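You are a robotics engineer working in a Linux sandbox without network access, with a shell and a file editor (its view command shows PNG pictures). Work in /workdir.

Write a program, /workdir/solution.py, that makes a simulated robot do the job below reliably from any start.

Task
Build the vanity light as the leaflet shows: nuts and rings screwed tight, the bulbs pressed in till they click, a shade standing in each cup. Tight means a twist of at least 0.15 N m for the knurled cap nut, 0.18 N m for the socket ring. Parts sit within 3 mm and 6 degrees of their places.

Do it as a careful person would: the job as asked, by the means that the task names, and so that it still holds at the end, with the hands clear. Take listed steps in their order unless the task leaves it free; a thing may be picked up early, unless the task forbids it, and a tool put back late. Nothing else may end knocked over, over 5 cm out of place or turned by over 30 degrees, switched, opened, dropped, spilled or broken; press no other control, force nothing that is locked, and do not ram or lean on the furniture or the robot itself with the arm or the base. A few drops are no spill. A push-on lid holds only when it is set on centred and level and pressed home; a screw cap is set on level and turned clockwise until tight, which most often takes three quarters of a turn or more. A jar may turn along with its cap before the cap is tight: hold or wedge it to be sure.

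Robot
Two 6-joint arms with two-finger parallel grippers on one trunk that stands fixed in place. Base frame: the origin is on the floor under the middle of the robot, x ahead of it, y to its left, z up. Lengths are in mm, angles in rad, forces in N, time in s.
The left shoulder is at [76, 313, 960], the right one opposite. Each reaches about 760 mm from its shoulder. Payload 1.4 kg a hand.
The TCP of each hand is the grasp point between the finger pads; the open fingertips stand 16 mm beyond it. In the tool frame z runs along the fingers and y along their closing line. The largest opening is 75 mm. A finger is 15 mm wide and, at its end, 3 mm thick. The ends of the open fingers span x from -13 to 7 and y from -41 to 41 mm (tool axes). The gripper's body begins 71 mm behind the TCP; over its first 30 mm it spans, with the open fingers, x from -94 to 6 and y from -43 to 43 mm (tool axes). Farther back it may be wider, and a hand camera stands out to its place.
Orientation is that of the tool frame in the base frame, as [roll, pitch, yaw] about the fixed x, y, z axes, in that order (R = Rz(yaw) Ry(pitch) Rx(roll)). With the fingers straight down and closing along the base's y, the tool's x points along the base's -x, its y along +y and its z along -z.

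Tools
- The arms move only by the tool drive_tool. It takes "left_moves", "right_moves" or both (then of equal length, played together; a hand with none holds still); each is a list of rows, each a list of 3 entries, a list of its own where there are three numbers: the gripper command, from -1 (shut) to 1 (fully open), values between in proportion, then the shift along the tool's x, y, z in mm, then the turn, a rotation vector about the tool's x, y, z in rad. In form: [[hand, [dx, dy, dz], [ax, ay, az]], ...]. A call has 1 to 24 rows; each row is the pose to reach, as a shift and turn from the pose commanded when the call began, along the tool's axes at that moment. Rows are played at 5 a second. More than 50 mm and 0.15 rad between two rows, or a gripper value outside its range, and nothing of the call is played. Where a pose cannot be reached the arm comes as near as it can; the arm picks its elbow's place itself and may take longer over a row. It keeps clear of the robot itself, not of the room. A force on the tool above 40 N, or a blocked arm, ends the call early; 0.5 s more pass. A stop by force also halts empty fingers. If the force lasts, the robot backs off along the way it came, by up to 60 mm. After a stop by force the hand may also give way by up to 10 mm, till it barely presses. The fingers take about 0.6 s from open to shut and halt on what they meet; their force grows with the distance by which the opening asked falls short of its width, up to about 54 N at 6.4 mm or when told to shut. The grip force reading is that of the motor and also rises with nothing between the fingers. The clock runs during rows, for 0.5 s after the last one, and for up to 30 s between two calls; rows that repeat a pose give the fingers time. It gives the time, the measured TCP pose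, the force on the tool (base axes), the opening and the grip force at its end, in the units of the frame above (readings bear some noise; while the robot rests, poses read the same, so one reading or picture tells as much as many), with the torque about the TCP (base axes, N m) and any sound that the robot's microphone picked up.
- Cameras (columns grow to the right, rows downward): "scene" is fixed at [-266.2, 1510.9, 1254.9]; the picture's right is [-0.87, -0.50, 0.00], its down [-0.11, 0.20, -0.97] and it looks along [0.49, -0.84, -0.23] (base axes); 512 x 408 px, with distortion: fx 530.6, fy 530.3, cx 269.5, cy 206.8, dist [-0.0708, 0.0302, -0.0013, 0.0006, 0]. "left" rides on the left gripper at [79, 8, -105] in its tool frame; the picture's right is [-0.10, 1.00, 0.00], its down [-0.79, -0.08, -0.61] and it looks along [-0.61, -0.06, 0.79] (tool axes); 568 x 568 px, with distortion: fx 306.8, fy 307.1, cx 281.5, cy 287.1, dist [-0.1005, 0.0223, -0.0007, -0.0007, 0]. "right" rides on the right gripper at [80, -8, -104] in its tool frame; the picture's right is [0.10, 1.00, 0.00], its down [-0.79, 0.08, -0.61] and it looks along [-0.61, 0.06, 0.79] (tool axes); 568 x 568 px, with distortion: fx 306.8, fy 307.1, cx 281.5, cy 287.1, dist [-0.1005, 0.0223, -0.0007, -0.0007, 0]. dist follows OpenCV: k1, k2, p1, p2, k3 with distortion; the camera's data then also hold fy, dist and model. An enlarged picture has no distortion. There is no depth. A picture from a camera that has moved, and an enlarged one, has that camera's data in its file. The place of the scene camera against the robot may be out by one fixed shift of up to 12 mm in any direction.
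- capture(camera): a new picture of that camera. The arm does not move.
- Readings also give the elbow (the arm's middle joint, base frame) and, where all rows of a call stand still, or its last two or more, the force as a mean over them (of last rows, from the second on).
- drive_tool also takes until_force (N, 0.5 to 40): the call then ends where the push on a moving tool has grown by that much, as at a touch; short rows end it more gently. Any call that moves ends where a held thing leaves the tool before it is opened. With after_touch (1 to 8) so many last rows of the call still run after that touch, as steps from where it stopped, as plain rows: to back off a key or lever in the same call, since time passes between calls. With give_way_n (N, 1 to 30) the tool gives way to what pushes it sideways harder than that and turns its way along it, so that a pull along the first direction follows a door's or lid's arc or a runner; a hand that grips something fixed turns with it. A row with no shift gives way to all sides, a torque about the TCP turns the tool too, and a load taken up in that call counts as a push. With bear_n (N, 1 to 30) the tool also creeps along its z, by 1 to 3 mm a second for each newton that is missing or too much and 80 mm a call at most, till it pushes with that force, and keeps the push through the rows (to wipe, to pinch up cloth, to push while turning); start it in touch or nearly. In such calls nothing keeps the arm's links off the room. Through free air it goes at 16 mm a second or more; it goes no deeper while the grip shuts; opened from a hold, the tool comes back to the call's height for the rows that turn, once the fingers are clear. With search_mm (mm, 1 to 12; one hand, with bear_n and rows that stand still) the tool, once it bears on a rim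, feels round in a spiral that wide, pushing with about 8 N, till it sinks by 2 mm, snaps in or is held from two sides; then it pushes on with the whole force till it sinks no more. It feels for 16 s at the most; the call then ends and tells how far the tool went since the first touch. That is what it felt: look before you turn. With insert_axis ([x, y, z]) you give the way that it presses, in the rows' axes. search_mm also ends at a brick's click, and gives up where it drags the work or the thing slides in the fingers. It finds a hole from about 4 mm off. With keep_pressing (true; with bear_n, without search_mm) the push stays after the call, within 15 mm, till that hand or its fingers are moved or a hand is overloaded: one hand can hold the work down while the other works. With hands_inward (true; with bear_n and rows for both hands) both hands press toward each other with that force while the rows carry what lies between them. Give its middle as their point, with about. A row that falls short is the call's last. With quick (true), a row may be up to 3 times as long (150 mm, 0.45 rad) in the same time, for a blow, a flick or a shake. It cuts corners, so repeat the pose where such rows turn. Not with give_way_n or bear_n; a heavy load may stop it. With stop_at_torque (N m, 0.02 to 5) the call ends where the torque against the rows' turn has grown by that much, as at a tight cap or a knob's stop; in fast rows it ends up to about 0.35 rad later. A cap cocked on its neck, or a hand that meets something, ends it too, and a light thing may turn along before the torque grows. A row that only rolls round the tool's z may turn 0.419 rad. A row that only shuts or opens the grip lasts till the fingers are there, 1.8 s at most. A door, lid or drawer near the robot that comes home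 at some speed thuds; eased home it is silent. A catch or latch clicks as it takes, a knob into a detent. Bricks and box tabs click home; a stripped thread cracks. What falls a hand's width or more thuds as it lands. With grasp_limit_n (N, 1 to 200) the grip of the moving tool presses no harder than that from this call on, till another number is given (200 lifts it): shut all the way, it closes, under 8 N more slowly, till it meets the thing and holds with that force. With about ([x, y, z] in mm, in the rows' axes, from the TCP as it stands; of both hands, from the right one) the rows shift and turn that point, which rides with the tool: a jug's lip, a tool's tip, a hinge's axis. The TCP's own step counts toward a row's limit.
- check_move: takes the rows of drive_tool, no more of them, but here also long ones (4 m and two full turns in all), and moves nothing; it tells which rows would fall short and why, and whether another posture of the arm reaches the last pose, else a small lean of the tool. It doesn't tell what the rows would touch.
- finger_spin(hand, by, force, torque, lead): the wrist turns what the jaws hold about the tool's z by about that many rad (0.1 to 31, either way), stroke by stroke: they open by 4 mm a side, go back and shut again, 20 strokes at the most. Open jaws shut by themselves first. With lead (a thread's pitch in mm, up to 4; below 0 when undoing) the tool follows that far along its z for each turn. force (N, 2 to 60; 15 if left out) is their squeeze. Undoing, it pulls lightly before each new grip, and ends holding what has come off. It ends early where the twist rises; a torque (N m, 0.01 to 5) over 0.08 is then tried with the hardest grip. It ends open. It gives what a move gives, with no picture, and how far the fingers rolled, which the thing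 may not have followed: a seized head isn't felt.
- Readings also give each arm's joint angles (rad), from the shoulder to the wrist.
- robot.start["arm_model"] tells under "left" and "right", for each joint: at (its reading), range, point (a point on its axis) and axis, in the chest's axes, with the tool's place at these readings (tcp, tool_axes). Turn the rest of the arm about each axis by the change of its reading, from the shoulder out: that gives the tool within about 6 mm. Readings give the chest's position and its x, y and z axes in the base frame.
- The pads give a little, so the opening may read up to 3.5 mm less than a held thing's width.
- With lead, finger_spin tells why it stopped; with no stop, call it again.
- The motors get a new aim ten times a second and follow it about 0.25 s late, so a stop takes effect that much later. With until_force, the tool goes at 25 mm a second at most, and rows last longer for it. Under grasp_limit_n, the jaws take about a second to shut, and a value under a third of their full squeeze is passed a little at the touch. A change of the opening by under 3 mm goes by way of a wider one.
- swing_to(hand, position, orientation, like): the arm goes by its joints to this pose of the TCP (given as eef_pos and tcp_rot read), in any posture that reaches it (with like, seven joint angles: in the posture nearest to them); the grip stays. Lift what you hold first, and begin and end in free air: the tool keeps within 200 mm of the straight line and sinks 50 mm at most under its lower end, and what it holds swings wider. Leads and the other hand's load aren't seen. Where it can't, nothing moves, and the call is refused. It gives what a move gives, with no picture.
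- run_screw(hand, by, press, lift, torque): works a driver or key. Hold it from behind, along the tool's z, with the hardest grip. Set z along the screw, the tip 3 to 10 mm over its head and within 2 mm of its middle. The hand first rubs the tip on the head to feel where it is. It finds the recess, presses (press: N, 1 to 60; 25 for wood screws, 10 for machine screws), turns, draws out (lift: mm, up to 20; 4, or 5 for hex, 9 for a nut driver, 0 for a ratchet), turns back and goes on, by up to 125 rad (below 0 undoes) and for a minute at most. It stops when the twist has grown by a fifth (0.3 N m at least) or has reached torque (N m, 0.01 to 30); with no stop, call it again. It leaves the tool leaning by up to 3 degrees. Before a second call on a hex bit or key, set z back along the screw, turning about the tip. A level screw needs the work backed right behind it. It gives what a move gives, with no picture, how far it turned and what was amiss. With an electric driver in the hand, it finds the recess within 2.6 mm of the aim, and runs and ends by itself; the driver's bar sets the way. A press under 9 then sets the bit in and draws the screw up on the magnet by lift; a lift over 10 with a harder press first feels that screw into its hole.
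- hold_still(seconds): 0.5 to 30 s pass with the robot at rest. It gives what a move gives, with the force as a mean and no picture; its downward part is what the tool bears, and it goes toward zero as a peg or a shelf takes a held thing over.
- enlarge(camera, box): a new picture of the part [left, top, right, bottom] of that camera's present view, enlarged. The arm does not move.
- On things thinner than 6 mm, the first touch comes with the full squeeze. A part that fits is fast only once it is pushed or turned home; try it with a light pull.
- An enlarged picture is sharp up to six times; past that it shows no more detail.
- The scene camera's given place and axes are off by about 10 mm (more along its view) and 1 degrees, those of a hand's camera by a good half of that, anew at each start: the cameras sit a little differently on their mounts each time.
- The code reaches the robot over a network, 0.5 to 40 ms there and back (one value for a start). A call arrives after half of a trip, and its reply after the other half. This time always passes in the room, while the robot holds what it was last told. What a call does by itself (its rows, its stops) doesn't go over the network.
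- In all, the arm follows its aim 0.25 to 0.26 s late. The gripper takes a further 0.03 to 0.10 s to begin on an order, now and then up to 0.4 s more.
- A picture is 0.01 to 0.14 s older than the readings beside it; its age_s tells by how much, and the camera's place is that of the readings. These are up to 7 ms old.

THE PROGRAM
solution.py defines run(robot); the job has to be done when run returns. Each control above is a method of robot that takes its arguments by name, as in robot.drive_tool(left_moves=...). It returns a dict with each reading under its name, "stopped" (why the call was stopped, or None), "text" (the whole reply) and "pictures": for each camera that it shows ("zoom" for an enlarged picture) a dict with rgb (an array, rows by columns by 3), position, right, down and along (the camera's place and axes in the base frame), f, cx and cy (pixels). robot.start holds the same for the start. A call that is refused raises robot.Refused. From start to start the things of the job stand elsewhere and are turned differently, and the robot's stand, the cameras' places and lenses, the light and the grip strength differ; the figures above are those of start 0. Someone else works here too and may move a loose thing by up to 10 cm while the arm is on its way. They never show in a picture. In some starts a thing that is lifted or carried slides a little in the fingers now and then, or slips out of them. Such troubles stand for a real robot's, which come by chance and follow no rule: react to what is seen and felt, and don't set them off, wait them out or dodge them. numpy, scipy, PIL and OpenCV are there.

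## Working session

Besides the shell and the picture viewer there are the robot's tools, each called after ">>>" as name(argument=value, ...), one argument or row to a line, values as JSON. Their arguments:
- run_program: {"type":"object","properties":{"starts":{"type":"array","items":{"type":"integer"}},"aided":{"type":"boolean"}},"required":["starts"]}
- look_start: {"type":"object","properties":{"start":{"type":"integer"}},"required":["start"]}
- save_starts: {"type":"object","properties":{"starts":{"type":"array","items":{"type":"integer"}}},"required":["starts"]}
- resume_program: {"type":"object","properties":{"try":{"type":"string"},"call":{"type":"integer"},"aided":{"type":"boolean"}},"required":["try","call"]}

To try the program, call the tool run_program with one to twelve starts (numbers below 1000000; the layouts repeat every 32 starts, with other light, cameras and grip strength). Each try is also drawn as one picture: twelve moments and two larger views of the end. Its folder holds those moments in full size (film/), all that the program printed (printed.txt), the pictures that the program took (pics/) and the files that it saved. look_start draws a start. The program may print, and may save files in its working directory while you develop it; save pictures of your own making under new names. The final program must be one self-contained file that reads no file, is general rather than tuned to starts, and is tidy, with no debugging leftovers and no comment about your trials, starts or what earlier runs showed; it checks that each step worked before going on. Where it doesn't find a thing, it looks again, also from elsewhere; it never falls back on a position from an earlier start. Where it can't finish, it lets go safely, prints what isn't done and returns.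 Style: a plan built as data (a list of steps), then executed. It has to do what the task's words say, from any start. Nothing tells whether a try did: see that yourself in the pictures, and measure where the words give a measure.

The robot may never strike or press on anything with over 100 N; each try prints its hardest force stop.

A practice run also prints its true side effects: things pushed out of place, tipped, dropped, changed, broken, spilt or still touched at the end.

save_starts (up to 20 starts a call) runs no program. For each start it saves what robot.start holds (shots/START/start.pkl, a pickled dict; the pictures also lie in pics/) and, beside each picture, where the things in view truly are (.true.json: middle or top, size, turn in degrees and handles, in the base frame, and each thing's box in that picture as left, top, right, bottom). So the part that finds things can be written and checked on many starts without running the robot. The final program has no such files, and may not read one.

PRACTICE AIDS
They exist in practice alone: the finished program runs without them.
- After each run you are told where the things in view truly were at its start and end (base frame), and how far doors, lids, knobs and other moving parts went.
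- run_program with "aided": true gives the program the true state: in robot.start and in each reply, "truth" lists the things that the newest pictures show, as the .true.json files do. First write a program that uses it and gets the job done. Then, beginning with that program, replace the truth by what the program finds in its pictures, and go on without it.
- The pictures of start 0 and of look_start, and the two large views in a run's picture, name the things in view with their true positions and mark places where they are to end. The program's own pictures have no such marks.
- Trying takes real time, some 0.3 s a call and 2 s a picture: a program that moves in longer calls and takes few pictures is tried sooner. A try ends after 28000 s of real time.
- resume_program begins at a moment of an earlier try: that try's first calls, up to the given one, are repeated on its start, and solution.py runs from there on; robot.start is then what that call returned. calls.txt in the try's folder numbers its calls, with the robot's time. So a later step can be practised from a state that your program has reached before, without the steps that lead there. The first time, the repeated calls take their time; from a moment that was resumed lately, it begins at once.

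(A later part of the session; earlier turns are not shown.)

```bash
cd /workdir; W=700 dev/lg 11 1 0 50 'mv |see ' ; dev/lg 11 1 0 8; dev/lg 11 1 43 44;  W=420 dev/lg 11 2 44 130 | grep -v '^ *$'; tail -1 runs/011_start2/log.txt | cut -c1-900
```

```text
 0 0.0 find_everything 
 0 0.0 find_base 
 4 9.4 look_round 
 22 36.2 park left
 41 67.2 park right
 42 70.6 fit_fixtures 
 42 70.6 fit_fixtures 
 42 70.6 missing [] ['base(487,67,740)', 'shade(261,-197,740)', 'shade(466,-215,740)', 'cup(430,357,739)', 'cup(345,77,739)', 'cup(621,359,739)', 'shade(703,-207,740)', 'ring(429,38,739)', 'ring(407,-37,740)', 'sleeve(510,356,739)', 'sleeve(300,247,739)', 'sleeve(352,319,739)', 'ring(361,-217,740)', 'nut(359,200,739)', 'nut(343,-50,740)', 'bulb(421,228,739)', 'bulb(234,225,739)', 'bulb(244,285,739)', 'table(207,70,739)', 'left leaflet(551,262,736)', 'right leaflet(547,-142,741)', 'rack(397,67,740)', 'bar(269,13,740)']
 42 70.6 CHECKPOINT surveyed cpu 27
 42 70.6 choice bar left 0 1.81 tilt 22.92 [-4.04 0 19.46]
 42 70.6 watch right 
 43 94.2 pick left bar(269,13,740) 
 44 98.5 TEXT drive_tool None left hand out of reach, approached as far as the arm can: row 18 (row 18: the arm would meet the other arm; short by 13.0 mm and 0.0 rad)
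 44 98.5 TROUBLE in follow the left arm was stopped: out of reach
 44 98.5 Traceback (most recent call last):
 raise Trouble(f'the {self.side} arm was stopped: {reply["stopped"] or "out of reach"}')
DEVMAIN.Trouble: the left arm was stopped: out of reach
 0 0.0 find_everything 
 0 0.0 find_base 
 1 2.3 mv l 7 at [301 450 1024] asked [699 -30 -88 -54 -112 -683] err [-2 -14 1 -9 5 11] [0.9 0.2 3.6] lag [7 -13 -20 -6 -16 -22] F [0.1, -0.4, -2.5] w 75.00
 2 5.8 mv r 13 at [301 -449 1022] asked [-1300 -222 149 -91 110 1275] err [5 -12 3 -7 -1 -9] [1 1.2 2.3] lag [-9 -15 10 -8 12 20] F [4.4, -1.5, 2.8] w 75.10
 3 9.4 mv l 14 at [360 27 1011] asked [-1302 210 -146 -346 221 755] err [2 9 -8 4 -3 -4] [1.2 -0.5 -1.1] lag [-6 12 -11 -19 14 15] F [-3.2, 4.0, -2.1] w 75.00
 4 9.4 see l wide bas0.79
 4 9.4 look_round 
 5 11.6 mv l 5 at [291 137 1022] asked [131 -503 481 -4 -74 -74] err [6 -16 -5 -9 -5 -7] [2.1 -0.4 6.4] lag [-1 -11 18 -6 -6 -4] F [2.3, -3.5, 2.4] w 75.00
 6 11.6 see l wide bas0.75
 7 14.5 mv l 9 at [426 167 983] asked [291 663 -607 291 -289 -1047] err [5 4 -4 4 0 2] [0.5 1.9 -0.6] lag [-0 17 -15 11 -11 -13] F [-7.0, 1.4, -2.9] w 75.00
 8 14.5 see l wide bas0.78
 raise Trouble(f'the {self.side} arm was stopped: {reply["stopped"] or "out of reach"}')
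DEVMAIN.Trouble: the left arm was stopped: out of reach
 43 94.2 mv r 14 at [359 -45 1022] asked [1239 -70 228 -731 -47 -503] err [-3 -6 1 -2 1 0] [0.4 -0.9 2 ] lag [7 -21 12 -13 -12 -11] F [3.5, 2.5, 2.4] w 75.10
 43 94.2 pick left bar(269,13,740) 
 44 98.5 TEXT drive_tool None left hand out of reach, approached as far as the arm can: row 18 (row 18: the arm would meet the other arm; short by 13.0 mm and 0.0 rad)
 44 98.5 TROUBLE in follow the left arm was stopped: out of reach
 44 98.5 Traceback (most recent call last):
 raise Trouble(f'the {self.side} arm was stopped: {reply["stopped"] or "out of reach"}')
DEVMAIN.Trouble: the left arm was stopped: out of reach
 44 99.4 mv r 16 at [312 -104 796] asked [1041 249 734 -1130 427 443] err [0 6 4 2 -6 1] [-1.8 -2.2 -2.8] lag [4 15 9 -17 17 10] F [1.2, -0.2, 1.5] w 72.00
 45 99.4 see r wide bas0.72 cup0.64 cup0.48 cup0.71 sle0.55 sle0.75 rin0.79 rin0.61 bul0.68 tab0.85 rac0.67 bar0.81
 46 99.4 see r zoom bar0.82
 47 102.0 mv r 5 at [307 -106 759] asked [9 135 39 -189 4 -9] err [-5 -7 -2 37 -4 -5] [-4.3 -4.9 0.4] lag [10 28 15 -52 15 -6] F [-1.2, -3.7, 9.3] w 72.00
 48 102.0 see r zoom bar0.81
 48 102.0 settle right 
 48 102.0 >> settle [5.58 5.75 -0.44 1.04 -1.51 0.67]
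 49 103.2 mv r 1 at [307 -106 760] asked [5 9 0 -41 4 3] err [-5 -9 -0 41 -4 -3] [-5.2 -5.3 0.7] lag [10 30 -3 -56 15 14] F [-3.8, -5.3, 10.8] w 72.00
 49 103.2 >> settle [5.38 5.44 -0.59 0.99 -1.44 0.62]
 50 104.3 mv r 1 at [307 -106 760] asked [5 9 0 -40 4 3] err [-5 -9 0 40 -4 -3] [-5.2 -5.3 0.7] lag [9 30 -3 -55 15 14] F [-3.3, -5.2, 11.3] w 71.90
 50 104.3 >> settle [5.4 5.4 -0.58 0.99 -1.44 0.6 ]
 51 105.5 mv r 1 at [307 -106 760] asked [5 9 0 -40 3 3] err [-5 -9 -0 40 -4 -3] [-5.2 -5.3 0.7] lag [9 30 -3 -55 15 14] F [-4.6, -3.8, 10.6] w 71.90
 51 105.5 >> settle [5.37 5.39 -0.58 0.99 -1.44 0.6 ]
 52 106.7 mv r 1 at [307 -106 760] asked [5 9 0 -40 3 3] err [-5 -9 0 40 -3 -3] [-5.2 -5.3 0.6] lag [9 30 -3 -55 14 14] F [-3.8, -4.9, 10.6] w 71.90
 52 106.7 >> settle [5.39 5.37 -0.54 0.98 -1.44 0.59]
 53 107.8 mv r 1 at [307 -106 760] asked [5 9 0 -40 3 3] err [-5 -9 0 40 -3 -3] [-5.2 -5.2 0.6] lag [9 30 -3 -55 14 14] F [-3.6, -4.2, 11.2] w 71.90
 54 109.3 grip r (0, 50) 55.60 44.10
 54 109.3 take_over bar(312,-75,739)
 55 111.1 mv r 4 at [314 -102 800] asked [-1 -140 -37 178 0 1] err [-3 -3 -4 0 0 -0] [2.2 0.2 1.7] lag [-1 -31 -21 3 12 11] F [0.2, -0.1, -4.9] w 55.60
 55 111.1 CHECKPOINT picked cpu 31
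 55 111.1 thread_on right bar(314,-75,781) 
 55 111.1 park left
 56 115.6 mv l 15 at [293 448 1018] asked [1249 -137 4 711 -157 -623] err [4 -11 20 9 0 -3] [-6.5 -2.3 -2.1] lag [0 -16 -7 6 -11 -8] F [0.9, -0.3, -2.0] w 75.00
 57 118.6 mv r 10 at [544 -115 869] asked [-246 664 -1423 905 59 275] err [-3 -2 -3 3 -7 3] [1.2 -2.4 1 ] lag [-2 11 -23 6 32 8] F [-10.0, -0.6, -2.4] w 55.60
 58 118.6 see r zoom bar0.79
 59 118.6 see l zoom bas0.60 bar0.87
 60 120.8 mv r 4 at [545 -115 858] asked [-1 12 29 -35 9 2] err [-0 -1 -5 -1 -7 -0] [1.8 -0.8 1.3] lag [-4 11 11 -21 33 11] F [-0.9, -0.1, 0.5] w 55.60
 60 120.8 line_up right bar(545,-86,838) 
 61 120.8 see r zoom bar0.79
 62 120.8 see l zoom bas0.63 bar0.84
 62 120.8 >> aim [-0.34 1.21 -0 0.52 -0.28 0.08] 6.83
 63 122.3 mv r 1 at [545 -114 858] asked [-1 0 0 0 10 0] err [0 -1 0 0 -5 -2] [0.1 -0.5 0.3] lag [-5 -13 -10 -7 30 2] F [1.0, 0.0, -1.6] w 55.60
 63 122.3 >> aim [0.1 0.65 -0 0.27 -0.48 0.15] 7.95
 64 123.5 mv r 1 at [545 -113 858] asked [0 0 0 -1 5 3] err [3 0 -2 2 -4 1] [-0.3 0.6 -0.1] lag [-3 -15 -8 -23 30 10] F [-5.0, 0.3, -3.4] w 55.60
 64 123.5 >> aim [0.37 -0.77 -0 0.23 -0.37 -0.17] 8.29
 65 124.6 mv r 1 at [545 -114 859] asked [-3 0 0 0 6 0] err [1 -1 1 -1 -7 -2] [0.1 -0.7 -0.3] lag [-5 -14 -11 -6 33 2] F [0.6, 0.9, -2.5] w 55.60
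 65 124.6 >> aim [-0.08 0.41 -0 0.25 -0.4 0.05] 8.35
 66 125.8 mv r 1 at [545 -114 859] asked [-1 0 0 0 9 0] err [1 -0 0 0 -9 0] [0.3 -1.1 -0.5] lag [-5 -14 -10 -7 35 -0] F [0.5, 1.2, -2.2] w 55.60
 66 125.8 >> aim [-0.11 0.47 -0 0.25 -0.4 0.06] 8.41
 67 126.9 mv r 1 at [545 -114 859] asked [-2 0 0 0 11 0] err [2 0 -1 1 -11 -0] [0.4 -0.9 -0.5] lag [-6 -15 -8 -7 37 0] F [0.2, -0.8, -2.0] w 55.60
 67 126.9 >> aim [-0.25 0.42 -0 0.25 -0.4 0.07] 8.59
 68 128.1 mv r 1 at [545 -114 859] asked [-2 0 0 0 13 0] err [1 0 0 -0 -6 0] [0.1 -0.3 -0.3] lag [-6 -14 -9 -6 32 -0] F [0.3, 0.9, -3.2] w 55.60
 68 128.1 >> aim [0.02 -0.2 -0 -0.16 -0.57 0.07] 9.26
 69 128.1 see r zoom bar0.79
 70 128.1 see l zoom bas0.33 bar0.87
 70 128.1 >> aim [0.92 -0.07 -0 -0.04 -0.63 -0.01] 7.35
 71 129.5 mv r 1 at [544 -113 858] asked [0 0 0 -3 -2 0] err [1 -0 -0 3 -1 -0] [-0.8 0.3 0.1] lag [-1 -14 -9 -24 4 0] F [-5.4, -0.3, -3.6] w 55.60
 71 129.5 >> aim [0.71 -0.27 -0 0.06 -0.54 -0.02] 7.61
 72 130.7 mv r 1 at [546 -113 858] asked [-1 0 0 -5 0 0] err [-0 0 1 -3 1 1] [0.5 0.2 -0.2] lag [-5 -15 -10 -19 14 -1] F [-2.6, -0.2, -1.5] w 55.60
 72 130.7 >> aim [-1.36 -0.39 0 -0.1 -0.13 0 ] 7.90
 73 131.8 mv r 1 at [543 -113 858] asked [0 0 0 6 0 0] err [3 -0 -1 6 -0 -1] [-1.6 0.9 0 ] lag [-3 -14 -9 3 15 1] F [-2.1, -0.6, -3.1] w 55.60
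 73 131.8 >> aim [1.64 -0.86 -0 0.06 -0.7 -0.1 ] 7.89
 74 133.0 mv r 1 at [544 -114 858] asked [-2 0 0 -5 0 0] err [-0 -0 0 3 0 0] [-0.7 -0.2 0.1] lag [-5 -14 -10 -25 15 -0] F [-3.1, -0.5, -2.8] w 55.60
 74 133.0 >> aim [0.69 0.18 -0 0.03 -0.61 0.03] 8.26
 75 134.2 mv r 1 at [544 -113 858] asked [0 0 0 -6 0 0] err [1 0 0 5 -0 -0] [-1.3 0.3 -0.2] lag [-1 -14 -10 -27 15 0] F [-3.8, 0.3, -2.6] w 55.60
 75 134.2 >> aim [0.65 -0.46 -0 0.02 -0.56 -0.02] 8.33
 76 135.3 mv r 1 at [546 -114 859] asked [-1 0 0 -8 0 0] err [-0 1 -2 5 0 0] [-0.7 -0.3 0.1] lag [-4 -15 -8 -27 15 -0] F [-4.3, -0.4, -2.5] w 55.60
 76 135.3 >> aim [-0.58 -0.07 -0 -0.03 -0.38 0.05] 8.76
 77 135.3 see r zoom bar0.81
 78 135.3 see l zoom bas0.26 bar0.88
 78 135.3 >> aim [0.42 0.34 -0 0.03 -0.52 0.01] 7.43
 79 136.8 mv r 1 at [546 -113 858] asked [0 0 0 -2 0 0] err [1 -0 0 -2 0 -1] [0.3 0.6 0.1] lag [-1 -14 -10 -19 14 1] F [-0.8, 0.0, -1.5] w 55.60
 79 136.8 >> aim [-0.59 -0.44 -0 -0.06 -0.29 -0.01] 7.88
 80 138.0 mv r 1 at [545 -113 858] asked [0 0 0 3 0 0] err [1 -1 1 -3 0 1] [0.4 0.6 0.1] lag [-1 -14 -11 12 15 -1] F [5.3, 1.7, -1.0] w 55.60
 80 138.0 >> aim [-0.4 -0.86 -0 -0.08 -0.26 -0.08] 8.07
 81 139.1 mv r 1 at [543 -115 858] asked [-1 0 0 6 0 0] err [-1 1 -1 11 -0 -1] [-2 -1.2 -0.2] lag [-3 -15 -8 -3 15 1] F [-5.2, -0.9, -2.9] w 55.60
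 81 139.1 >> aim [2.7 1.26 -0 0.16 -1.1 0.1 ] 7.76
 82 140.3 mv r 1 at [545 -112 858] asked [1 0 0 -12 0 0] err [3 -1 1 -5 0 1] [0.3 1.6 0.1] lag [2 -14 -11 -17 14 -1] F [0.7, -0.4, -1.8] w 55.60
 82 140.3 >> aim [-0.31 -1.74 -0 -0.1 -0.22 -0.17] 8.47
 83 141.4 mv r 1 at [546 -113 859] asked [-3 0 0 4 0 0] err [-1 -0 -0 -3 -0 -0] [0.9 -0.2 0.2] lag [-4 -14 -9 12 15 0] F [3.3, 1.3, -2.1] w 55.60
 83 141.4 >> aim [-0.99 0.06 -0 -0.07 -0.24 0.04] 8.69
 84 142.6 mv r 1 at [542 -112 858] asked [1 0 0 7 0 0] err [4 1 -1 8 -0 -0] [-2.5 1.6 -0.3] lag [0 -15 -8 0 15 0] F [-2.7, -0.4, -3.7] w 55.60
 84 142.6 >> aim [3.33 -1.49 -0 0.13 -0.98 -0.24] 8.17
 84 142.6 sink right 14.164229754
 85 143.9 mv r 3 at [540 -113 850] asked [0 29 0 0 0 0] err [-2 -15 6 -4 0 -1] [1.3 -0.4 5.9] lag [1 25 -15 -1 15 1] F [0.2, 0.1, -0.4] w 55.60
 86 143.9 see r zoom bar0.75
 87 143.9 see l zoom bas0.18 bar0.81
 87 143.9 >> entered [0.11 -4.22 -0.33 -1.17 -0.15 0.1 ]
 87 143.9 CHECKPOINT entered cpu 34
 88 147.6 mv r 12 at [542 -113 788] asked [0 62 139 -223 -3 -2] err [0 -1 -4 13 -0 -4] [-1.9 -0.4 1.3] lag [-0 11 10 -35 4 -7] F [0.0, -0.4, 0.6] w 55.60
 89 147.6 see r zoom bas0.60 bar0.57
 90 147.6 see l zoom bas0.17 bar0.19
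 90 147.6 >> seated [-0 0.17 0.44 -0.21 -0.09 -0.14]
 90 147.6 let_go right 65
 91 148.9 grip r (72.0,) 72.30 0.00
 92 151.0 mv r 6 at [549 -112 856] asked [-1 -73 -125 198 0 1] err [-3 5 -20 15 0 4] [1.7 -1 2.6] lag [-2 -32 1 -0 -0 7] F [4.8, 1.4, -0.4] w 72.30
 92 151.0 CHECKPOINT bar cpu 34
 92 151.0 choice nut right 55.00 0.79 tilt 25.78 [-3.36 2.82 19.95]
 92 151.0 watch left 
 93 155.9 mv l 17 at [446 9 899] asked [-1050 294 455 -1592 -350 261] err [-2 6 3 2 1 4] [-1.9 -0 -4.2] lag [-2 15 10 -17 -12 7] F [0.6, 0.1, 2.5] w 75.00
 93 155.9 pick right nut(511,-297,739) 
 95 163.2 mv r 28 at [506 -294 798] asked [-199 -290 751 -594 -881 -1949] err [2 1 5 1 0 -1] [-2.5 0.9 -2 ] lag [-7 20 8 -16 -11 -10] F [0.4, -0.5, 1.7] w 38.80
 96 163.2 see r wide bas0.53 sha0.87 sha0.51 rin0.87 nut0.79 bar0.53
 97 163.2 see r zoom nut0.74
 98 165.7 mv r 5 at [507 -295 759] asked [-6 81 34 -128 -5 1] err [4 2 -1 1 -0 3] [-0.3 1.6 -0.7] lag [-8 19 14 -16 -11 8] F [0.2, 1.1, 2.2] w 38.80
 99 165.7 see r zoom nut0.66
 99 165.7 settle right 
 99 165.7 >> settle [0.45 -1.44 0.85 0.13 -0.13 -0.28]
 100 167.5 grip r (0, 25) 22.20 22.60
 100 167.5 take_over nut(510,-298,739)
 101 169.3 mv r 4 at [508 -295 798] asked [-0 -87 -35 122 0 0] err [2 2 -2 2 0 -1] [-0 1.2 -0.3] lag [-2 -30 -17 12 -1 1] F [0.1, -1.3, -3.6] w 22.20
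 101 169.3 CHECKPOINT picked cpu 36
 101 169.3 thread_on right nut(511,-297,779) 
 102 172.6 mv r 12 at [538 -144 825] asked [269 96 -284 75 238 558] err [-5 2 2 -0 1 4] [0.1 -2.6 -1.3] lag [1 18 -22 14 9 7] F [-6.8, -2.8, -0.7] w 22.20
 103 172.6 see r zoom bas0.58 bar0.52 nut0.28
 104 172.6 see l zoom bas0.52 bar0.59 nut0.52
 105 174.8 mv r 4 at [536 -141 813] asked [2 22 7 -22 9 -8] err [2 -0 5 -3 1 -2] [-1.1 0.8 -1.1] lag [3 20 7 -13 10 -9] F [0.9, -0.2, 2.7] w 22.20
 105 174.8 line_up right nut(540,-139,794) 
 106 174.8 see r zoom bas0.71 bar0.25 nut0.29
 107 174.8 see l zoom bas0.54 bar0.26 nut0.08
 107 174.8 >> aim [2.45 1.46 -0 0.27 -0.61 0.12] 4.57
 108 176.3 mv r 1 at [538 -141 814] asked [1 0 0 -12 1 0] err [-0 -2 -0 5 -1 1] [-0.7 -0.6 0.6] lag [5 -2 -4 -21 12 -1] F [-0.4, -1.0, -0.7] w 22.20
 108 176.3 >> aim [0.98 0.43 -0 0.12 -0.28 0.04] 5.91
 109 177.5 mv r 1 at [538 -142 814] asked [0 0 0 -5 0 0] err [-1 0 0 5 -2 -0] [-0.8 -1.1 -0.4] lag [1 -4 -4 -21 2 0] F [-1.6, -0.2, 0.6] w 22.20
 109 177.5 >> aim [0.77 1.01 -0 0.2 -0.25 0.12] 5.79
 110 178.7 mv r 1 at [540 -140 815] asked [1 0 0 -8 2 0] err [-0 -0 0 -3 -0 0] [0.7 0.2 0.2] lag [5 -4 -4 -13 11 -0] F [1.5, 1.1, -0.3] w 22.20
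 110 178.7 >> aim [-1.31 -0.62 0 -0.1 0.22 0.01] 6.53
 111 179.8 mv r 1 at [539 -141 814] asked [0 0 0 6 0 0] err [-1 0 -0 -1 -2 -0] [0.4 -0.6 0 ] lag [1 -4 -4 14 2 0] F [1.8, -0.2, -0.9] w 22.20
 111 179.8 >> aim [-0.33 0.33 -0 0.06 -0.01 0.1 ] 6.15
 112 181.0 mv r 1 at [539 -141 814] asked [0 0 0 0 1 0] err [-1 -0 0 1 0 0] [-0.2 -0.5 -0.1] lag [1 -4 -4 -3 11 -0] F [-1.1, -0.2, -1.3] w 22.20
 112 181.0 >> aim [-0.02 0.52 -0 0 -0.11 0.09] 6.02
 113 182.1 mv r 1 at [538 -141 814] asked [1 0 0 0 0 0] err [1 -0 0 0 -1 0] [-0 0.1 0 ] lag [4 -4 -4 -1 1 -0] F [-1.8, -0.3, -1.1] w 22.20
 113 182.1 >> aim [0.23 -0.23 -0 0.05 -0.09 -0 ] 6.02
 114 182.1 see r zoom bas0.70 bar0.44 nut0.27
 115 182.1 see l zoom bas0.27 bar0.02 nut0.09
 115 182.1 >> aim [-0.02 0.48 -0 0.14 -0.04 0.03] 5.61
 115 182.1 sink right 11.607792409
 116 183.8 mv r 3 at [536 -142 803] asked [0 24 0 0 0 0] err [-0 -1 0 -4 -1 -1] [1 0.1 0.5] lag [0 20 -4 3 1 1] F [-3.8, -1.4, 1.3] w 22.20
 117 183.8 see r zoom bas0.61 bar0.12 nut0.48
 118 183.8 see l zoom bas0.19 bar0.04 nut0.01
 118 183.8 >> entered [-0.73 0.61 -5.47 0.76 0.35 -0.21]
 118 183.8 CHECKPOINT entered cpu 37
 118 183.8 {'stopped': None, 'text': 'right hand would fall short: row 2 (row 2: the arm is stretched; short by 198.0 mm and 0.0 rad; no clear posture reaches the last pose from here)', 'right hand would fall short': 'row 2 (row 2: the arm is stretched; short by 198.0 mm and 0.0 rad; no clear posture reaches the last pose from here)', 'truth': [{'name': 'cover bar', 'centre': [540.0, -80.0, 774.0], 'size': [330.0, 56
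 118  183.8 {'stopped': None, 'text': 'right hand would fall short: row 2 (row 2: the arm is stretched; short by 198.0 mm and 0.0 rad; no clear posture reaches the last pose from here)', 'right hand would fall short': 'row 2 (row 2: the arm is stretched; short by 198.0 mm and 0.0 rad; no clear posture reaches the last pose from here)', 'truth': [{'name': 'cover bar', 'centre': [540.0, -80.0, 774.0], 'size': [330.0, 56.0, 9.0], 'yaw': -90.0, 'tilt': 0, 'foot_top_z': [770.0, 779.0]}, {'name': 'stem sleeve', 'centre': [464.0, 122.0, 750.0], 'size': [30.0, 30.0, 20.0], 'yaw': -61.0, 'tilt': 0, 'foot_top_z': [740.0, 760.0]}, {'name': 'shade cup', 'centre': [336.0, 181.0, 748.0], 'size': [58.0, 58.0, 16.0], 'yaw': -73.0, 'tilt': 0, 'foot_top_z': [740.0, 756.0]}, {'name': 'opal shade', 'centre': [354.0, -361.0, 782.0], 'size': [49.0, 49.0, 85.0], 'yaw': 110.0, 'tilt': 0, 'foot_top_z': [740.0, 8
```

```bash
cd /workdir/dev; wc -l src/*.py *.py; cat src/a_geometry.py src/b_shapes.py
```

```text
   168 src/a_geometry.py
   253 src/b_shapes.py
   154 src/c_vision.py
    91 src/d_belief.py
   193 src/e_arm.py
    95 src/f_scene.py
   171 src/g_survey.py
   145 src/h_planning.py
   221 src/i_skills.py
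     6 build.py
    17 c1.py
    22 c2.py
    40 c3.py
    23 c4.py
     6 ed.py
    25 f1.py
    16 f2.py
    36 g1.py
    17 g2.py
    55 g3.py
    34 gfit.py
    82 harness.py
    17 k1.py
    18 k2.py
    11 k3.py
    41 kin.py
    35 kin0.py
  1491 lib.py
    13 mont.py
    16 ov.py
    34 p1.py
    12 s1.py
    26 s2.py
    18 s3.py
     8 s4.py
    18 t1.py
    13 t2.py
    11 t3.py
    10 t4.py
    12 t5.py
    15 tile.py
    39 u.py
     6 v1.py
    14 v2.py
    16 v3.py
     7 v4.py
    39 v5.py
    14 v6.py
   125 vis0.py
    13 x1.py
    10 x2.py
    20 x_survey.py
  3992 total
"""Builds the three-lamp vanity light.

The hand cameras find the parts by the outlines of their known shapes. One
Kalman filter holds the poses of all things together with the errors of both
arms, so every picture also calibrates the robot. The job itself is the list
PLAN at the end. Lengths are in mm, angles in rad, forces in N.
"""
from collections import namedtuple

import cv2
import numpy as np
from scipy.spatial import ConvexHull
from scipy.spatial.distance import cdist
from scipy.spatial.transform import Rotation

cv2.setNumThreads(1)

TABLE_HEIGHT = 740.0
AHEAD, LEFT, UP = np.eye(3)


class Trouble(Exception):
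    """A step did not go as planned; it may work when tried again."""


# --------------------------------------------------------------------------
# Poses and twists
# --------------------------------------------------------------------------

def turn(vector):
    """Rotation matrices of rotation vectors."""
    vector = np.array(vector, float)
    matrices = Rotation.from_rotvec(vector.reshape(-1, 3)).as_matrix()
    return matrices.reshape(vector.shape[:-1] + (3, 3))


def about(axis, angle):
    return turn(np.multiply.outer(angle, axis))


def pose(position=(0, 0, 0), rotation=np.eye(3)):
    count = np.broadcast_shapes(np.shape(position)[:-1], np.shape(rotation)[:-2])
    result = np.zeros(count + (4, 4))
    result[..., :3, :3] = rotation
    result[..., :3, 3] = position
    result[..., 3, 3] = 1
    return result


def inverse(frame):
    rotation = np.swapaxes(frame[..., :3, :3], -1, -2)
    return pose(-(rotation @ frame[..., :3, 3:])[..., 0], rotation)


def carry(frame, points):
    """Points of a frame (or of a stack of frames) in its parent's axes."""
    moved = points @ np.swapaxes(frame[..., :3, :3], -1, -2)
    return moved + (frame[:3, 3] if frame.ndim == 2 else frame[..., None, :3, 3])


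def shifted(frame, shift):
    return pose(shift) @ frame


def twisted(twist):
    """The pose reached by a shift and a rotation vector."""
    return pose(twist[..., :3], turn(twist[..., 3:]))


def twist_of(frame):
    return np.r_[frame[:3, 3], Rotation.from_matrix(frame[:3, :3]).as_rotvec()]


def difference(wanted, actual):
    """The shift and the rotation vector, in the parent's axes, from one pose to another."""
    return twist_of(pose(wanted[:3, 3] - actual[:3, 3], wanted[:3, :3] @ actual[:3, :3].T))


def adjoint(frame):
    """Maps twists in a frame's axes to twists in its parent's axes."""
    rotation = frame[:3, :3]
    result = np.zeros((6, 6))
    result[:3, :3] = result[3:, 3:] = rotation
    result[:3, 3:] = np.cross(frame[:3, 3], rotation.T).T
    return result


def length(vectors):
    return np.sqrt(np.einsum('...i,...i', vectors, vectors))


def unit(vectors):
    return vectors / (length(vectors)[..., None] + 1e-12)


def tool_axes(heading, tilt, lean=0.0):
    """Fingers down, tilted outward along the heading, then leant to a side."""
    return about(UP, heading) @ about(AHEAD, lean) @ about(-LEFT, tilt) @ np.diag([-1.0, 1.0, -1.0])


# --------------------------------------------------------------------------
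# Arm geometry. Joints: base yaw, shoulder, elbow, wrist pitch, swing, roll.
# --------------------------------------------------------------------------

SHOULDER_OUT, UPPER_ARM, FOREARM, WRIST_DROP = 20.0, 264.0, np.array([245.0, 0.0, 60.0]), 74.0
WRIST_TO_TCP = np.array([44.0, 0.0, 166.3])
STRAIGHT_ELBOW = -np.arctan2(FOREARM[0], FOREARM[2])
JOINT_LOW = np.array([-1.9, -1.45, STRAIGHT_ELBOW + 0.16, -3.04, -1.47, -2.0])
JOINT_HIGH = np.array([1.9, 1.95, 1.35, -0.1, 1.47, 2.0])
DOWNWARD = np.diag([-1.0, 1.0, -1.0])


def chain(joints):
    """Tool pose and each joint's point and axis, seen from the arm's mount."""
    q = np.moveaxis(np.asarray(joints), -1, 0)
    plane = about(UP, q[0])
    upper, fore, wrist = plane @ about(LEFT, np.cumsum(q[1:4], 0))
    swung = wrist @ about(AHEAD, q[4])
    axes = swung @ about(UP, q[5]) @ DOWNWARD
    shoulder = plane[..., 0] * SHOULDER_OUT
    elbow = shoulder + upper[..., 2] * UPPER_ARM
    knuckle = elbow + fore @ FOREARM
    centre = knuckle - wrist[..., 2] * WRIST_DROP
    points = np.stack([0 * shoulder, shoulder, elbow, knuckle, centre, centre], -2)
    hinges = np.stack([plane[..., 2]] + [plane[..., 1]] * 3 + [wrist[..., 0], swung[..., 2]], -2)
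    return pose(centre + axes @ WRIST_TO_TCP, axes), points, hinges


def joint_twists(joints):
    """The tool's twist for a unit turn of each joint, seen from the mount."""
    _, points, hinges = chain(joints)
    return np.vstack([np.cross(points, hinges).T, hinges.T])


def joints_for(tool):
    """Joints for tool poses seen from the mount; out of reach, the elbow is straight."""
    axes = tool[..., :3, :3]
    centre = tool[..., :3, 3] - axes @ WRIST_TO_TCP
    yaw = np.arctan2(centre[..., 1], centre[..., 0])
    wrist = about(UP, -yaw) @ axes @ DOWNWARD
    pitch = np.arctan2(wrist[..., 0, 2], wrist[..., 2, 2])
    swing = -np.arcsin(np.clip(wrist[..., 1, 2], -1, 1))
    roll = np.arctan2(wrist[..., 1, 0], wrist[..., 1, 1])
    out = length(centre[..., :2]) - SHOULDER_OUT + WRIST_DROP * np.sin(pitch)
    up = centre[..., 2] + WRIST_DROP * np.cos(pitch)
    fore = length(FOREARM)
    bend = np.arccos(np.clip((out ** 2 + up ** 2 - UPPER_ARM ** 2 - fore ** 2) / (2 * UPPER_ARM * fore), -1, 1))
    shoulder = np.arctan2(out, up) - np.arctan2(fore * np.sin(bend), UPPER_ARM + fore * np.cos(bend))
    elbow = bend + STRAIGHT_ELBOW
    return np.stack([yaw, shoulder, elbow, pitch - shoulder - elbow, swing, roll], -1)


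def joint_room(joints):
    """How far the joints are from the nearest limit; negative beyond it."""
    return np.minimum(joints - JOINT_LOW, JOINT_HIGH - joints).min(-1)


def gravity_torques(joints):
    """The torques (N m) that the arm's own weight puts on its joints."""
    tool, points, hinges = chain(joints)
    hand = tool[..., :3, 3] + tool[..., :3, :3] @ [-35.0, 0.0, -110.0]
    links = [(1, 1.2, points[..., 1:3, :].mean(-2)), (2, 1.0, points[..., 2:4, :].mean(-2)),
             (3, 0.4, points[..., 3:5, :].mean(-2)), (5, 1.0, hand)]
    torques = 0
    for last_joint, mass, centre in links:
        moments = np.cross(centre[..., None, :] - points, -0.00981 * mass * UP)
        torques = torques + (moments * hinges).sum(-1) * (np.arange(6) <= last_joint)
    return torques


# --------------------------------------------------------------------------
# Shapes: solids for clearance and for what hides what, edges for the cameras
# --------------------------------------------------------------------------

SKIN = 0.4  # an edge point is not hidden by the solid that it lies on
CIRCLE = about(UP, np.linspace(0, 2 * np.pi, 32, endpoint=False))[:, :2, 0]


class Tube:
    """An upright cylinder, hollow if it has a bore."""

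    def __init__(self, radius, low, high, bore=-np.inf, at=(0, 0)):
        self.radius, self.low, self.high, self.bore, self.at = radius, low, high, bore, np.array(at)
        self.corners = np.array([(*spoke, z) for spoke in radius * CIRCLE[::2] + at for z in (low, high)])

    def distance(self, points):
        radial = length(points[..., :2] - self.at)
        side = np.maximum(radial - self.radius, self.bore - radial)
        end = np.maximum(points[..., 2] - self.high, self.low - points[..., 2])
        return np.hypot(np.maximum(side, 0), np.maximum(end, 0)) + np.minimum(np.maximum(side, end), 0)

    def hides(self, points, eye):
        sight = eye - points + 1e-9
        ends = (np.array([[self.low + SKIN], [self.high - SKIN]]) - points[:, 2]) / sight[:, 2]
        enter, leave = np.maximum(ends.min(0), 0), np.minimum(ends.max(0), 1)
        start, way = points[:, :2] - self.at, sight[:, :2]
        nearest = np.clip(-(start * way).sum(1) / (way * way).sum(1), enter, leave)
        radial = length(start + np.array([enter, leave, nearest])[..., None] * way)
        return (enter < leave) & (radial[2] < self.radius - SKIN) & (radial.max(0) > self.bore + SKIN)


class Hull:
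    """The convex solid around some corners."""

    def __init__(self, corners):
        planes = np.unique(ConvexHull(corners).equations.round(5) + 0.0, axis=0)
        self.normals, self.offsets, self.corners = planes[:, :3], planes[:, 3], np.array(corners)

    def distance(self, points):
        outside = points @ self.normals.T + self.offsets
        return length(np.maximum(outside, 0)) + np.minimum(outside.max(-1), 0)

    def hides(self, points, eye):
        closing = (eye - points) @ self.normals.T + 1e-9
        crossing = -(points @ self.normals.T + self.offsets + SKIN) / closing
        return np.where(closing < 0, crossing, 0).max(1).clip(0) < np.where(closing > 0, crossing, 1).min(1).clip(None, 1)


def corners_of(low, high):
    return np.stack(np.meshgrid(*zip(low, high), indexing='ij'), -1).reshape(8, 3).astype(float)


class Shape:
    """A body made of solids, with sample points on the edges that it shows."""

    def __init__(self):
        self.solids = []
        self.points = np.zeros((0, 3))
        self.tangents = np.zeros((0, 3))
        self.walls = np.zeros((0, 4))  # points on the axes of round walls, and their radii
        self.domes = []

    def edge(self, points, tangents):
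        self.points = np.vstack([self.points, points])
        self.tangents = np.vstack([self.tangents, np.broadcast_to(tangents, points.shape)])
        return self

    def line(self, start, end, count):
        way = np.subtract(end, start, dtype=float)
        return self.edge(start + np.outer((np.arange(count) + 0.5) / count, way), unit(way))

    def circle(self, radius, z, x=0, count=32):
        spokes = about(UP, (np.arange(count) + 0.5) * 2 * np.pi / count)
        return self.edge(spokes[..., 0] * radius + [x, 0, z], spokes[..., 1])

    def wall(self, radius, low, high, x=0, count=10):
        heights = low + (high - low) * (np.arange(count) + 0.5) / count
        self.walls = np.vstack([self.walls, [(x, 0, z, radius) for z in heights]])
        return self

    def dome(self, radius, low, rise):
        self.domes.append((low * UP, np.array([radius, radius, rise])))
        return self.solid(Tube(radius * 0.7, low - 1, low + rise * 0.72))

    def solid(self, solid):
        self.solids.append(solid)
        return self

    def tube(self, radius, bore, height):
        self.circle(radius, height).circle(bore, height).circle(radius, 0).wall(radius, 0, height)
        return self.solid(Tube(radius, 0, height, bore))

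    def box(self, half_x, half_y, low, high, counts):
        corners = corners_of((-half_x, -half_y, low), (half_x, half_y, high))
        for step, count in zip((4, 2, 1), counts):
            for i in range(8):
                if not i & step:
                    self.line(corners[i], corners[i + step], count)
        return self.solid(Hull(corners))

    def edges(self, eye):
        """Points and tangents of the edges and outlines, as seen from the eye."""
        centres, radius = self.walls[:, :3], self.walls[:, 3:]
        sight = eye - centres
        half_angle = np.arccos(np.minimum(radius[:, 0] / length(sight[:, :2]), 1))
        points, tangents = [self.points], [self.tangents]
        for side in (1, -1):
            angle = np.arctan2(sight[:, 1], sight[:, 0]) + side * half_angle
            points.append(centres + radius * np.c_[np.cos(angle), np.sin(angle), 0 * angle])
            tangents.append(0 * centres + UP)
        for centre, radii in self.domes:
            sight = (eye - centre) / radii
            first = unit(np.cross(sight, UP))
            spokes = CIRCLE @ [first, unit(np.cross(sight, first))]
            rim = sight / (sight @ sight) + spokes * np.sqrt(max(1 - 1 / (sight @ sight), 0))
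            points.append((centre + rim * radii)[rim[:, 2] > 0])
            tangents.append(unit(np.cross(sight, spokes) * radii)[rim[:, 2] > 0])
        return np.vstack(points), np.vstack(tangents)

    def skin(self):
        """Points all over the shape's outside."""
        return np.vstack([self.points] + [self.edges(1e4 * way)[0][len(self.points):] for way in (AHEAD, LEFT)])

    def bounds(self):
        """Middle and radius of a ball around the shape."""
        skin = self.skin()
        middle = (skin.min(0) + skin.max(0)) / 2
        return middle, length(np.vstack([skin] + [solid.corners for solid in self.solids]) - middle).max()

    def distance(self, points):
        return np.min([solid.distance(points) for solid in self.solids], 0)

    def hides(self, points, eye):
        return np.any([solid.hides(points, eye) for solid in self.solids], 0)


SOCKETS, STUDS = (-110.0, 0.0, 110.0), (-55.0, 55.0)
PAN_TOP, STUD_TOP, SOCKET_TOP = 29.1, 49.5, 91.4
BAR_THICKNESS, SLEEVE_HEIGHT, CUP_FLOOR, TONGUE = 8.8, 19.7, 3.8, 12.3


def base_shape():
    base = Shape().box(182, 34, 0, 11.4, (36, 10, 2)).box(159.7, 24.45, 11.4, PAN_TOP, (36, 8, 3))
    for x in SOCKETS:
        base.solid(Tube(10.45, PAN_TOP, SOCKET_TOP, at=(x, 0)))
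        base.wall(10.4, PAN_TOP, 57, x, 8).wall(10.45, 81, SOCKET_TOP, x, 6)
        base.circle(10.45, SOCKET_TOP, x).circle(10.45, 81, x, 20)
        for side in (-1, 1):
            base.line((x - 6.2, side * 2.7, SOCKET_TOP), (x + 6.2, side * 2.7, SOCKET_TOP), 4)
            base.line((x + side * 6.2, -2.7, SOCKET_TOP), (x + side * 6.2, 2.7, SOCKET_TOP), 2)
    for x in STUDS:
        base.solid(Tube(2.85, PAN_TOP, STUD_TOP, at=(x, 0))).wall(2.85, PAN_TOP, STUD_TOP, x, 8)
    return base


def bar_shape():
    bar = Shape().box(165, 28, 0, BAR_THICKNESS, (36, 10, 2))
    for x in SOCKETS:
        bar.circle(11.2, BAR_THICKNESS, x)
    for x in STUDS:
        bar.circle(3.8, BAR_THICKNESS, x, 10)
    return bar


def bulb_shape():
    bulb = Shape().box(6.3, 2.2, 0, TONGUE, (6, 3, 7)).solid(Tube(7.8, TONGUE, 45.9))
    bulb.circle(7.86, TONGUE, count=20).circle(7.7, 21, count=20).wall(7.86, TONGUE, 21, count=4)
    return bulb.wall(7.64, 21, 45.9).dome(7.64, 45.9, 7.4)


def table_shape():
    """The table top; its origin is the middle of the near edge."""
    table = Shape().solid(Hull(corners_of((0, -340, -45), (900, 340, 0))))
    return table.line((0, -330, 0), (0, 330, 0), 120).line((0, 340, 0), (500, 340, 0), 30).line(
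        (0, -340, 0), (500, -340, 0), 30)


def leaflet_shape(side):
    """One half of the leaflet on its stand; its origin is the lower corner."""
    profile = [(0, 0), (150, 280), (450, 280), (450, 0)]
    half = Shape().solid(Hull([(x, y, z) for x, z in profile for y in (0, -side * 240)]))
    return half.line((0, 0, 0), (107, 0, 200), 40).line((0, 0, 1), (0, -side * 80, 1), 24)


def fingers_shape():
    """The outline of the open fingers as their own camera sees it, in tool axes."""
    fingers = Shape()
    corners = np.array([(-36.2, 0, -26), (-16, 0, 4.6), (-5.5, 0, 16), (7, 0, 16), (7, 2.3, 16), (7, 7.1, -10.6), (7, 13.3, -26)])
    for side in (-1, 1):
        outline = (corners + 37.5 * LEFT) * [1, side, 1]
        for start, end, count in zip(outline, outline[1:], (14, 6, 4, 1, 16, 8)):
            fingers.line(start, end, count)
    return fingers.solid(Tube(1, -80, -79))


SHAPES = {
    'fingers': fingers_shape(),
    'base': base_shape(),
    'table': table_shape(),
    'left leaflet': leaflet_shape(1),
    'right leaflet': leaflet_shape(-1),
    'rack': Shape().box(78, 14.9, 0, 12.8, (24, 8, 3)),
    'bar': bar_shape(),
    'nut': Shape().circle(11.4, 0).wall(11.4, 0, 12.4).solid(Tube(11.4, 0, 12.4)).dome(11.4, 12.4, 6.9),
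    'sleeve': Shape().tube(14.9, 11.26, SLEEVE_HEIGHT),
    'cup': Shape().tube(28.45, 26.3, 15.85).circle(11.3, CUP_FLOOR).solid(Tube(28, 0, CUP_FLOOR, 11.3)),
    'ring': Shape().tube(16.15, 10.83, 25.6),
    'bulb': bulb_shape(),
    'shade': Shape().tube(24.54, 20.8, 84.6),
}
BOUNDS = {kind: shape.bounds() for kind, shape in SHAPES.items()}

# A finger in tool axes, level by level: z, x of its back edge, thickness.
FINGER = np.array([(16, -5, 3), (11, -10, 3.6), (5, -15, 4.8), (-2, -22, 6.6), (-10, -29, 9), (-19, -37, 12),
                   (-29, -45, 16), (-40, -59, 21), (-52, -88, 25), (-64, -95, 25)], float)
FINGER_FRONT = 7.0
PINCH = np.array([-1.0, 0.0, 8.0])  # where the axis of a held part crosses the pads
FULL_OPENING = 75.0


def hand_balls():
    """Balls that fill a hand: x, y, z, radius, and the side of the finger they move with."""
    balls = []
    for z, back, thickness in FINGER:
        along = np.linspace(back, FINGER_FRONT, int((FINGER_FRONT - back) / 14) + 3)
        for side in (-1, 1):
            balls += [(x, side * thickness, z, 0, side) for x in along]
            balls += [(x, 0, z, 0, side) for x in (back, FINGER_FRONT)]
    balls += [(x, y, -83, 15, 0) for x in np.linspace(-82, -6, 5) for y in np.linspace(-31, 31, 4)]
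    balls += [(-44, 0, z, 35, 0) for z in (-110, -140, -170)]
    balls += [(x, 0, -112, 7, 0) for x in (0, 15, 30, 45, 60)]
    return np.array(balls + [(81, 0, -108, 20, 0)], float)


HAND_BALLS = hand_balls()
SPARE_ROOM = np.clip(-HAND_BALLS[:, 2] / 25, 0, 3)  # the hand is known best at its fingertips


def hand_shape(opening):
    """The solids of a hand that can block a camera's view."""
    hand = Shape().solid(Hull(corners_of((-97, -46, -100), (9, 46, -62)))).solid(Tube(36, -240, -90, at=(-44, 0)))
    for side in (-1, 1):
        hand.solid(Hull([(x, side * (opening / 2 + y), z + 1.5) for z, back, thickness in FINGER[[0, 7, 9]]
                         for x in (back - 2, FINGER_FRONT + 2) for y in (0.5, thickness + 2)]))
    return hand


# Balls along the forearm and wrist: their shares of the six joints' points, and the radius.
LINK_BALLS = np.array([(0, 0, 1 - share, share, 0, 0, 42) for share in np.linspace(0, 1, 6)]
                      + [(0, 0, 0, 0.5, 0.5, 0, 45), (0, 0, 0, 0, 1, 0, 45)])
BULKY_HAND = np.array([(-44, 0, -135, 55), (-75, 0, -65, 80), (-20, 0, -60, 75), (-5, 0, -5, 60), (75, 0, -105, 40)])
```

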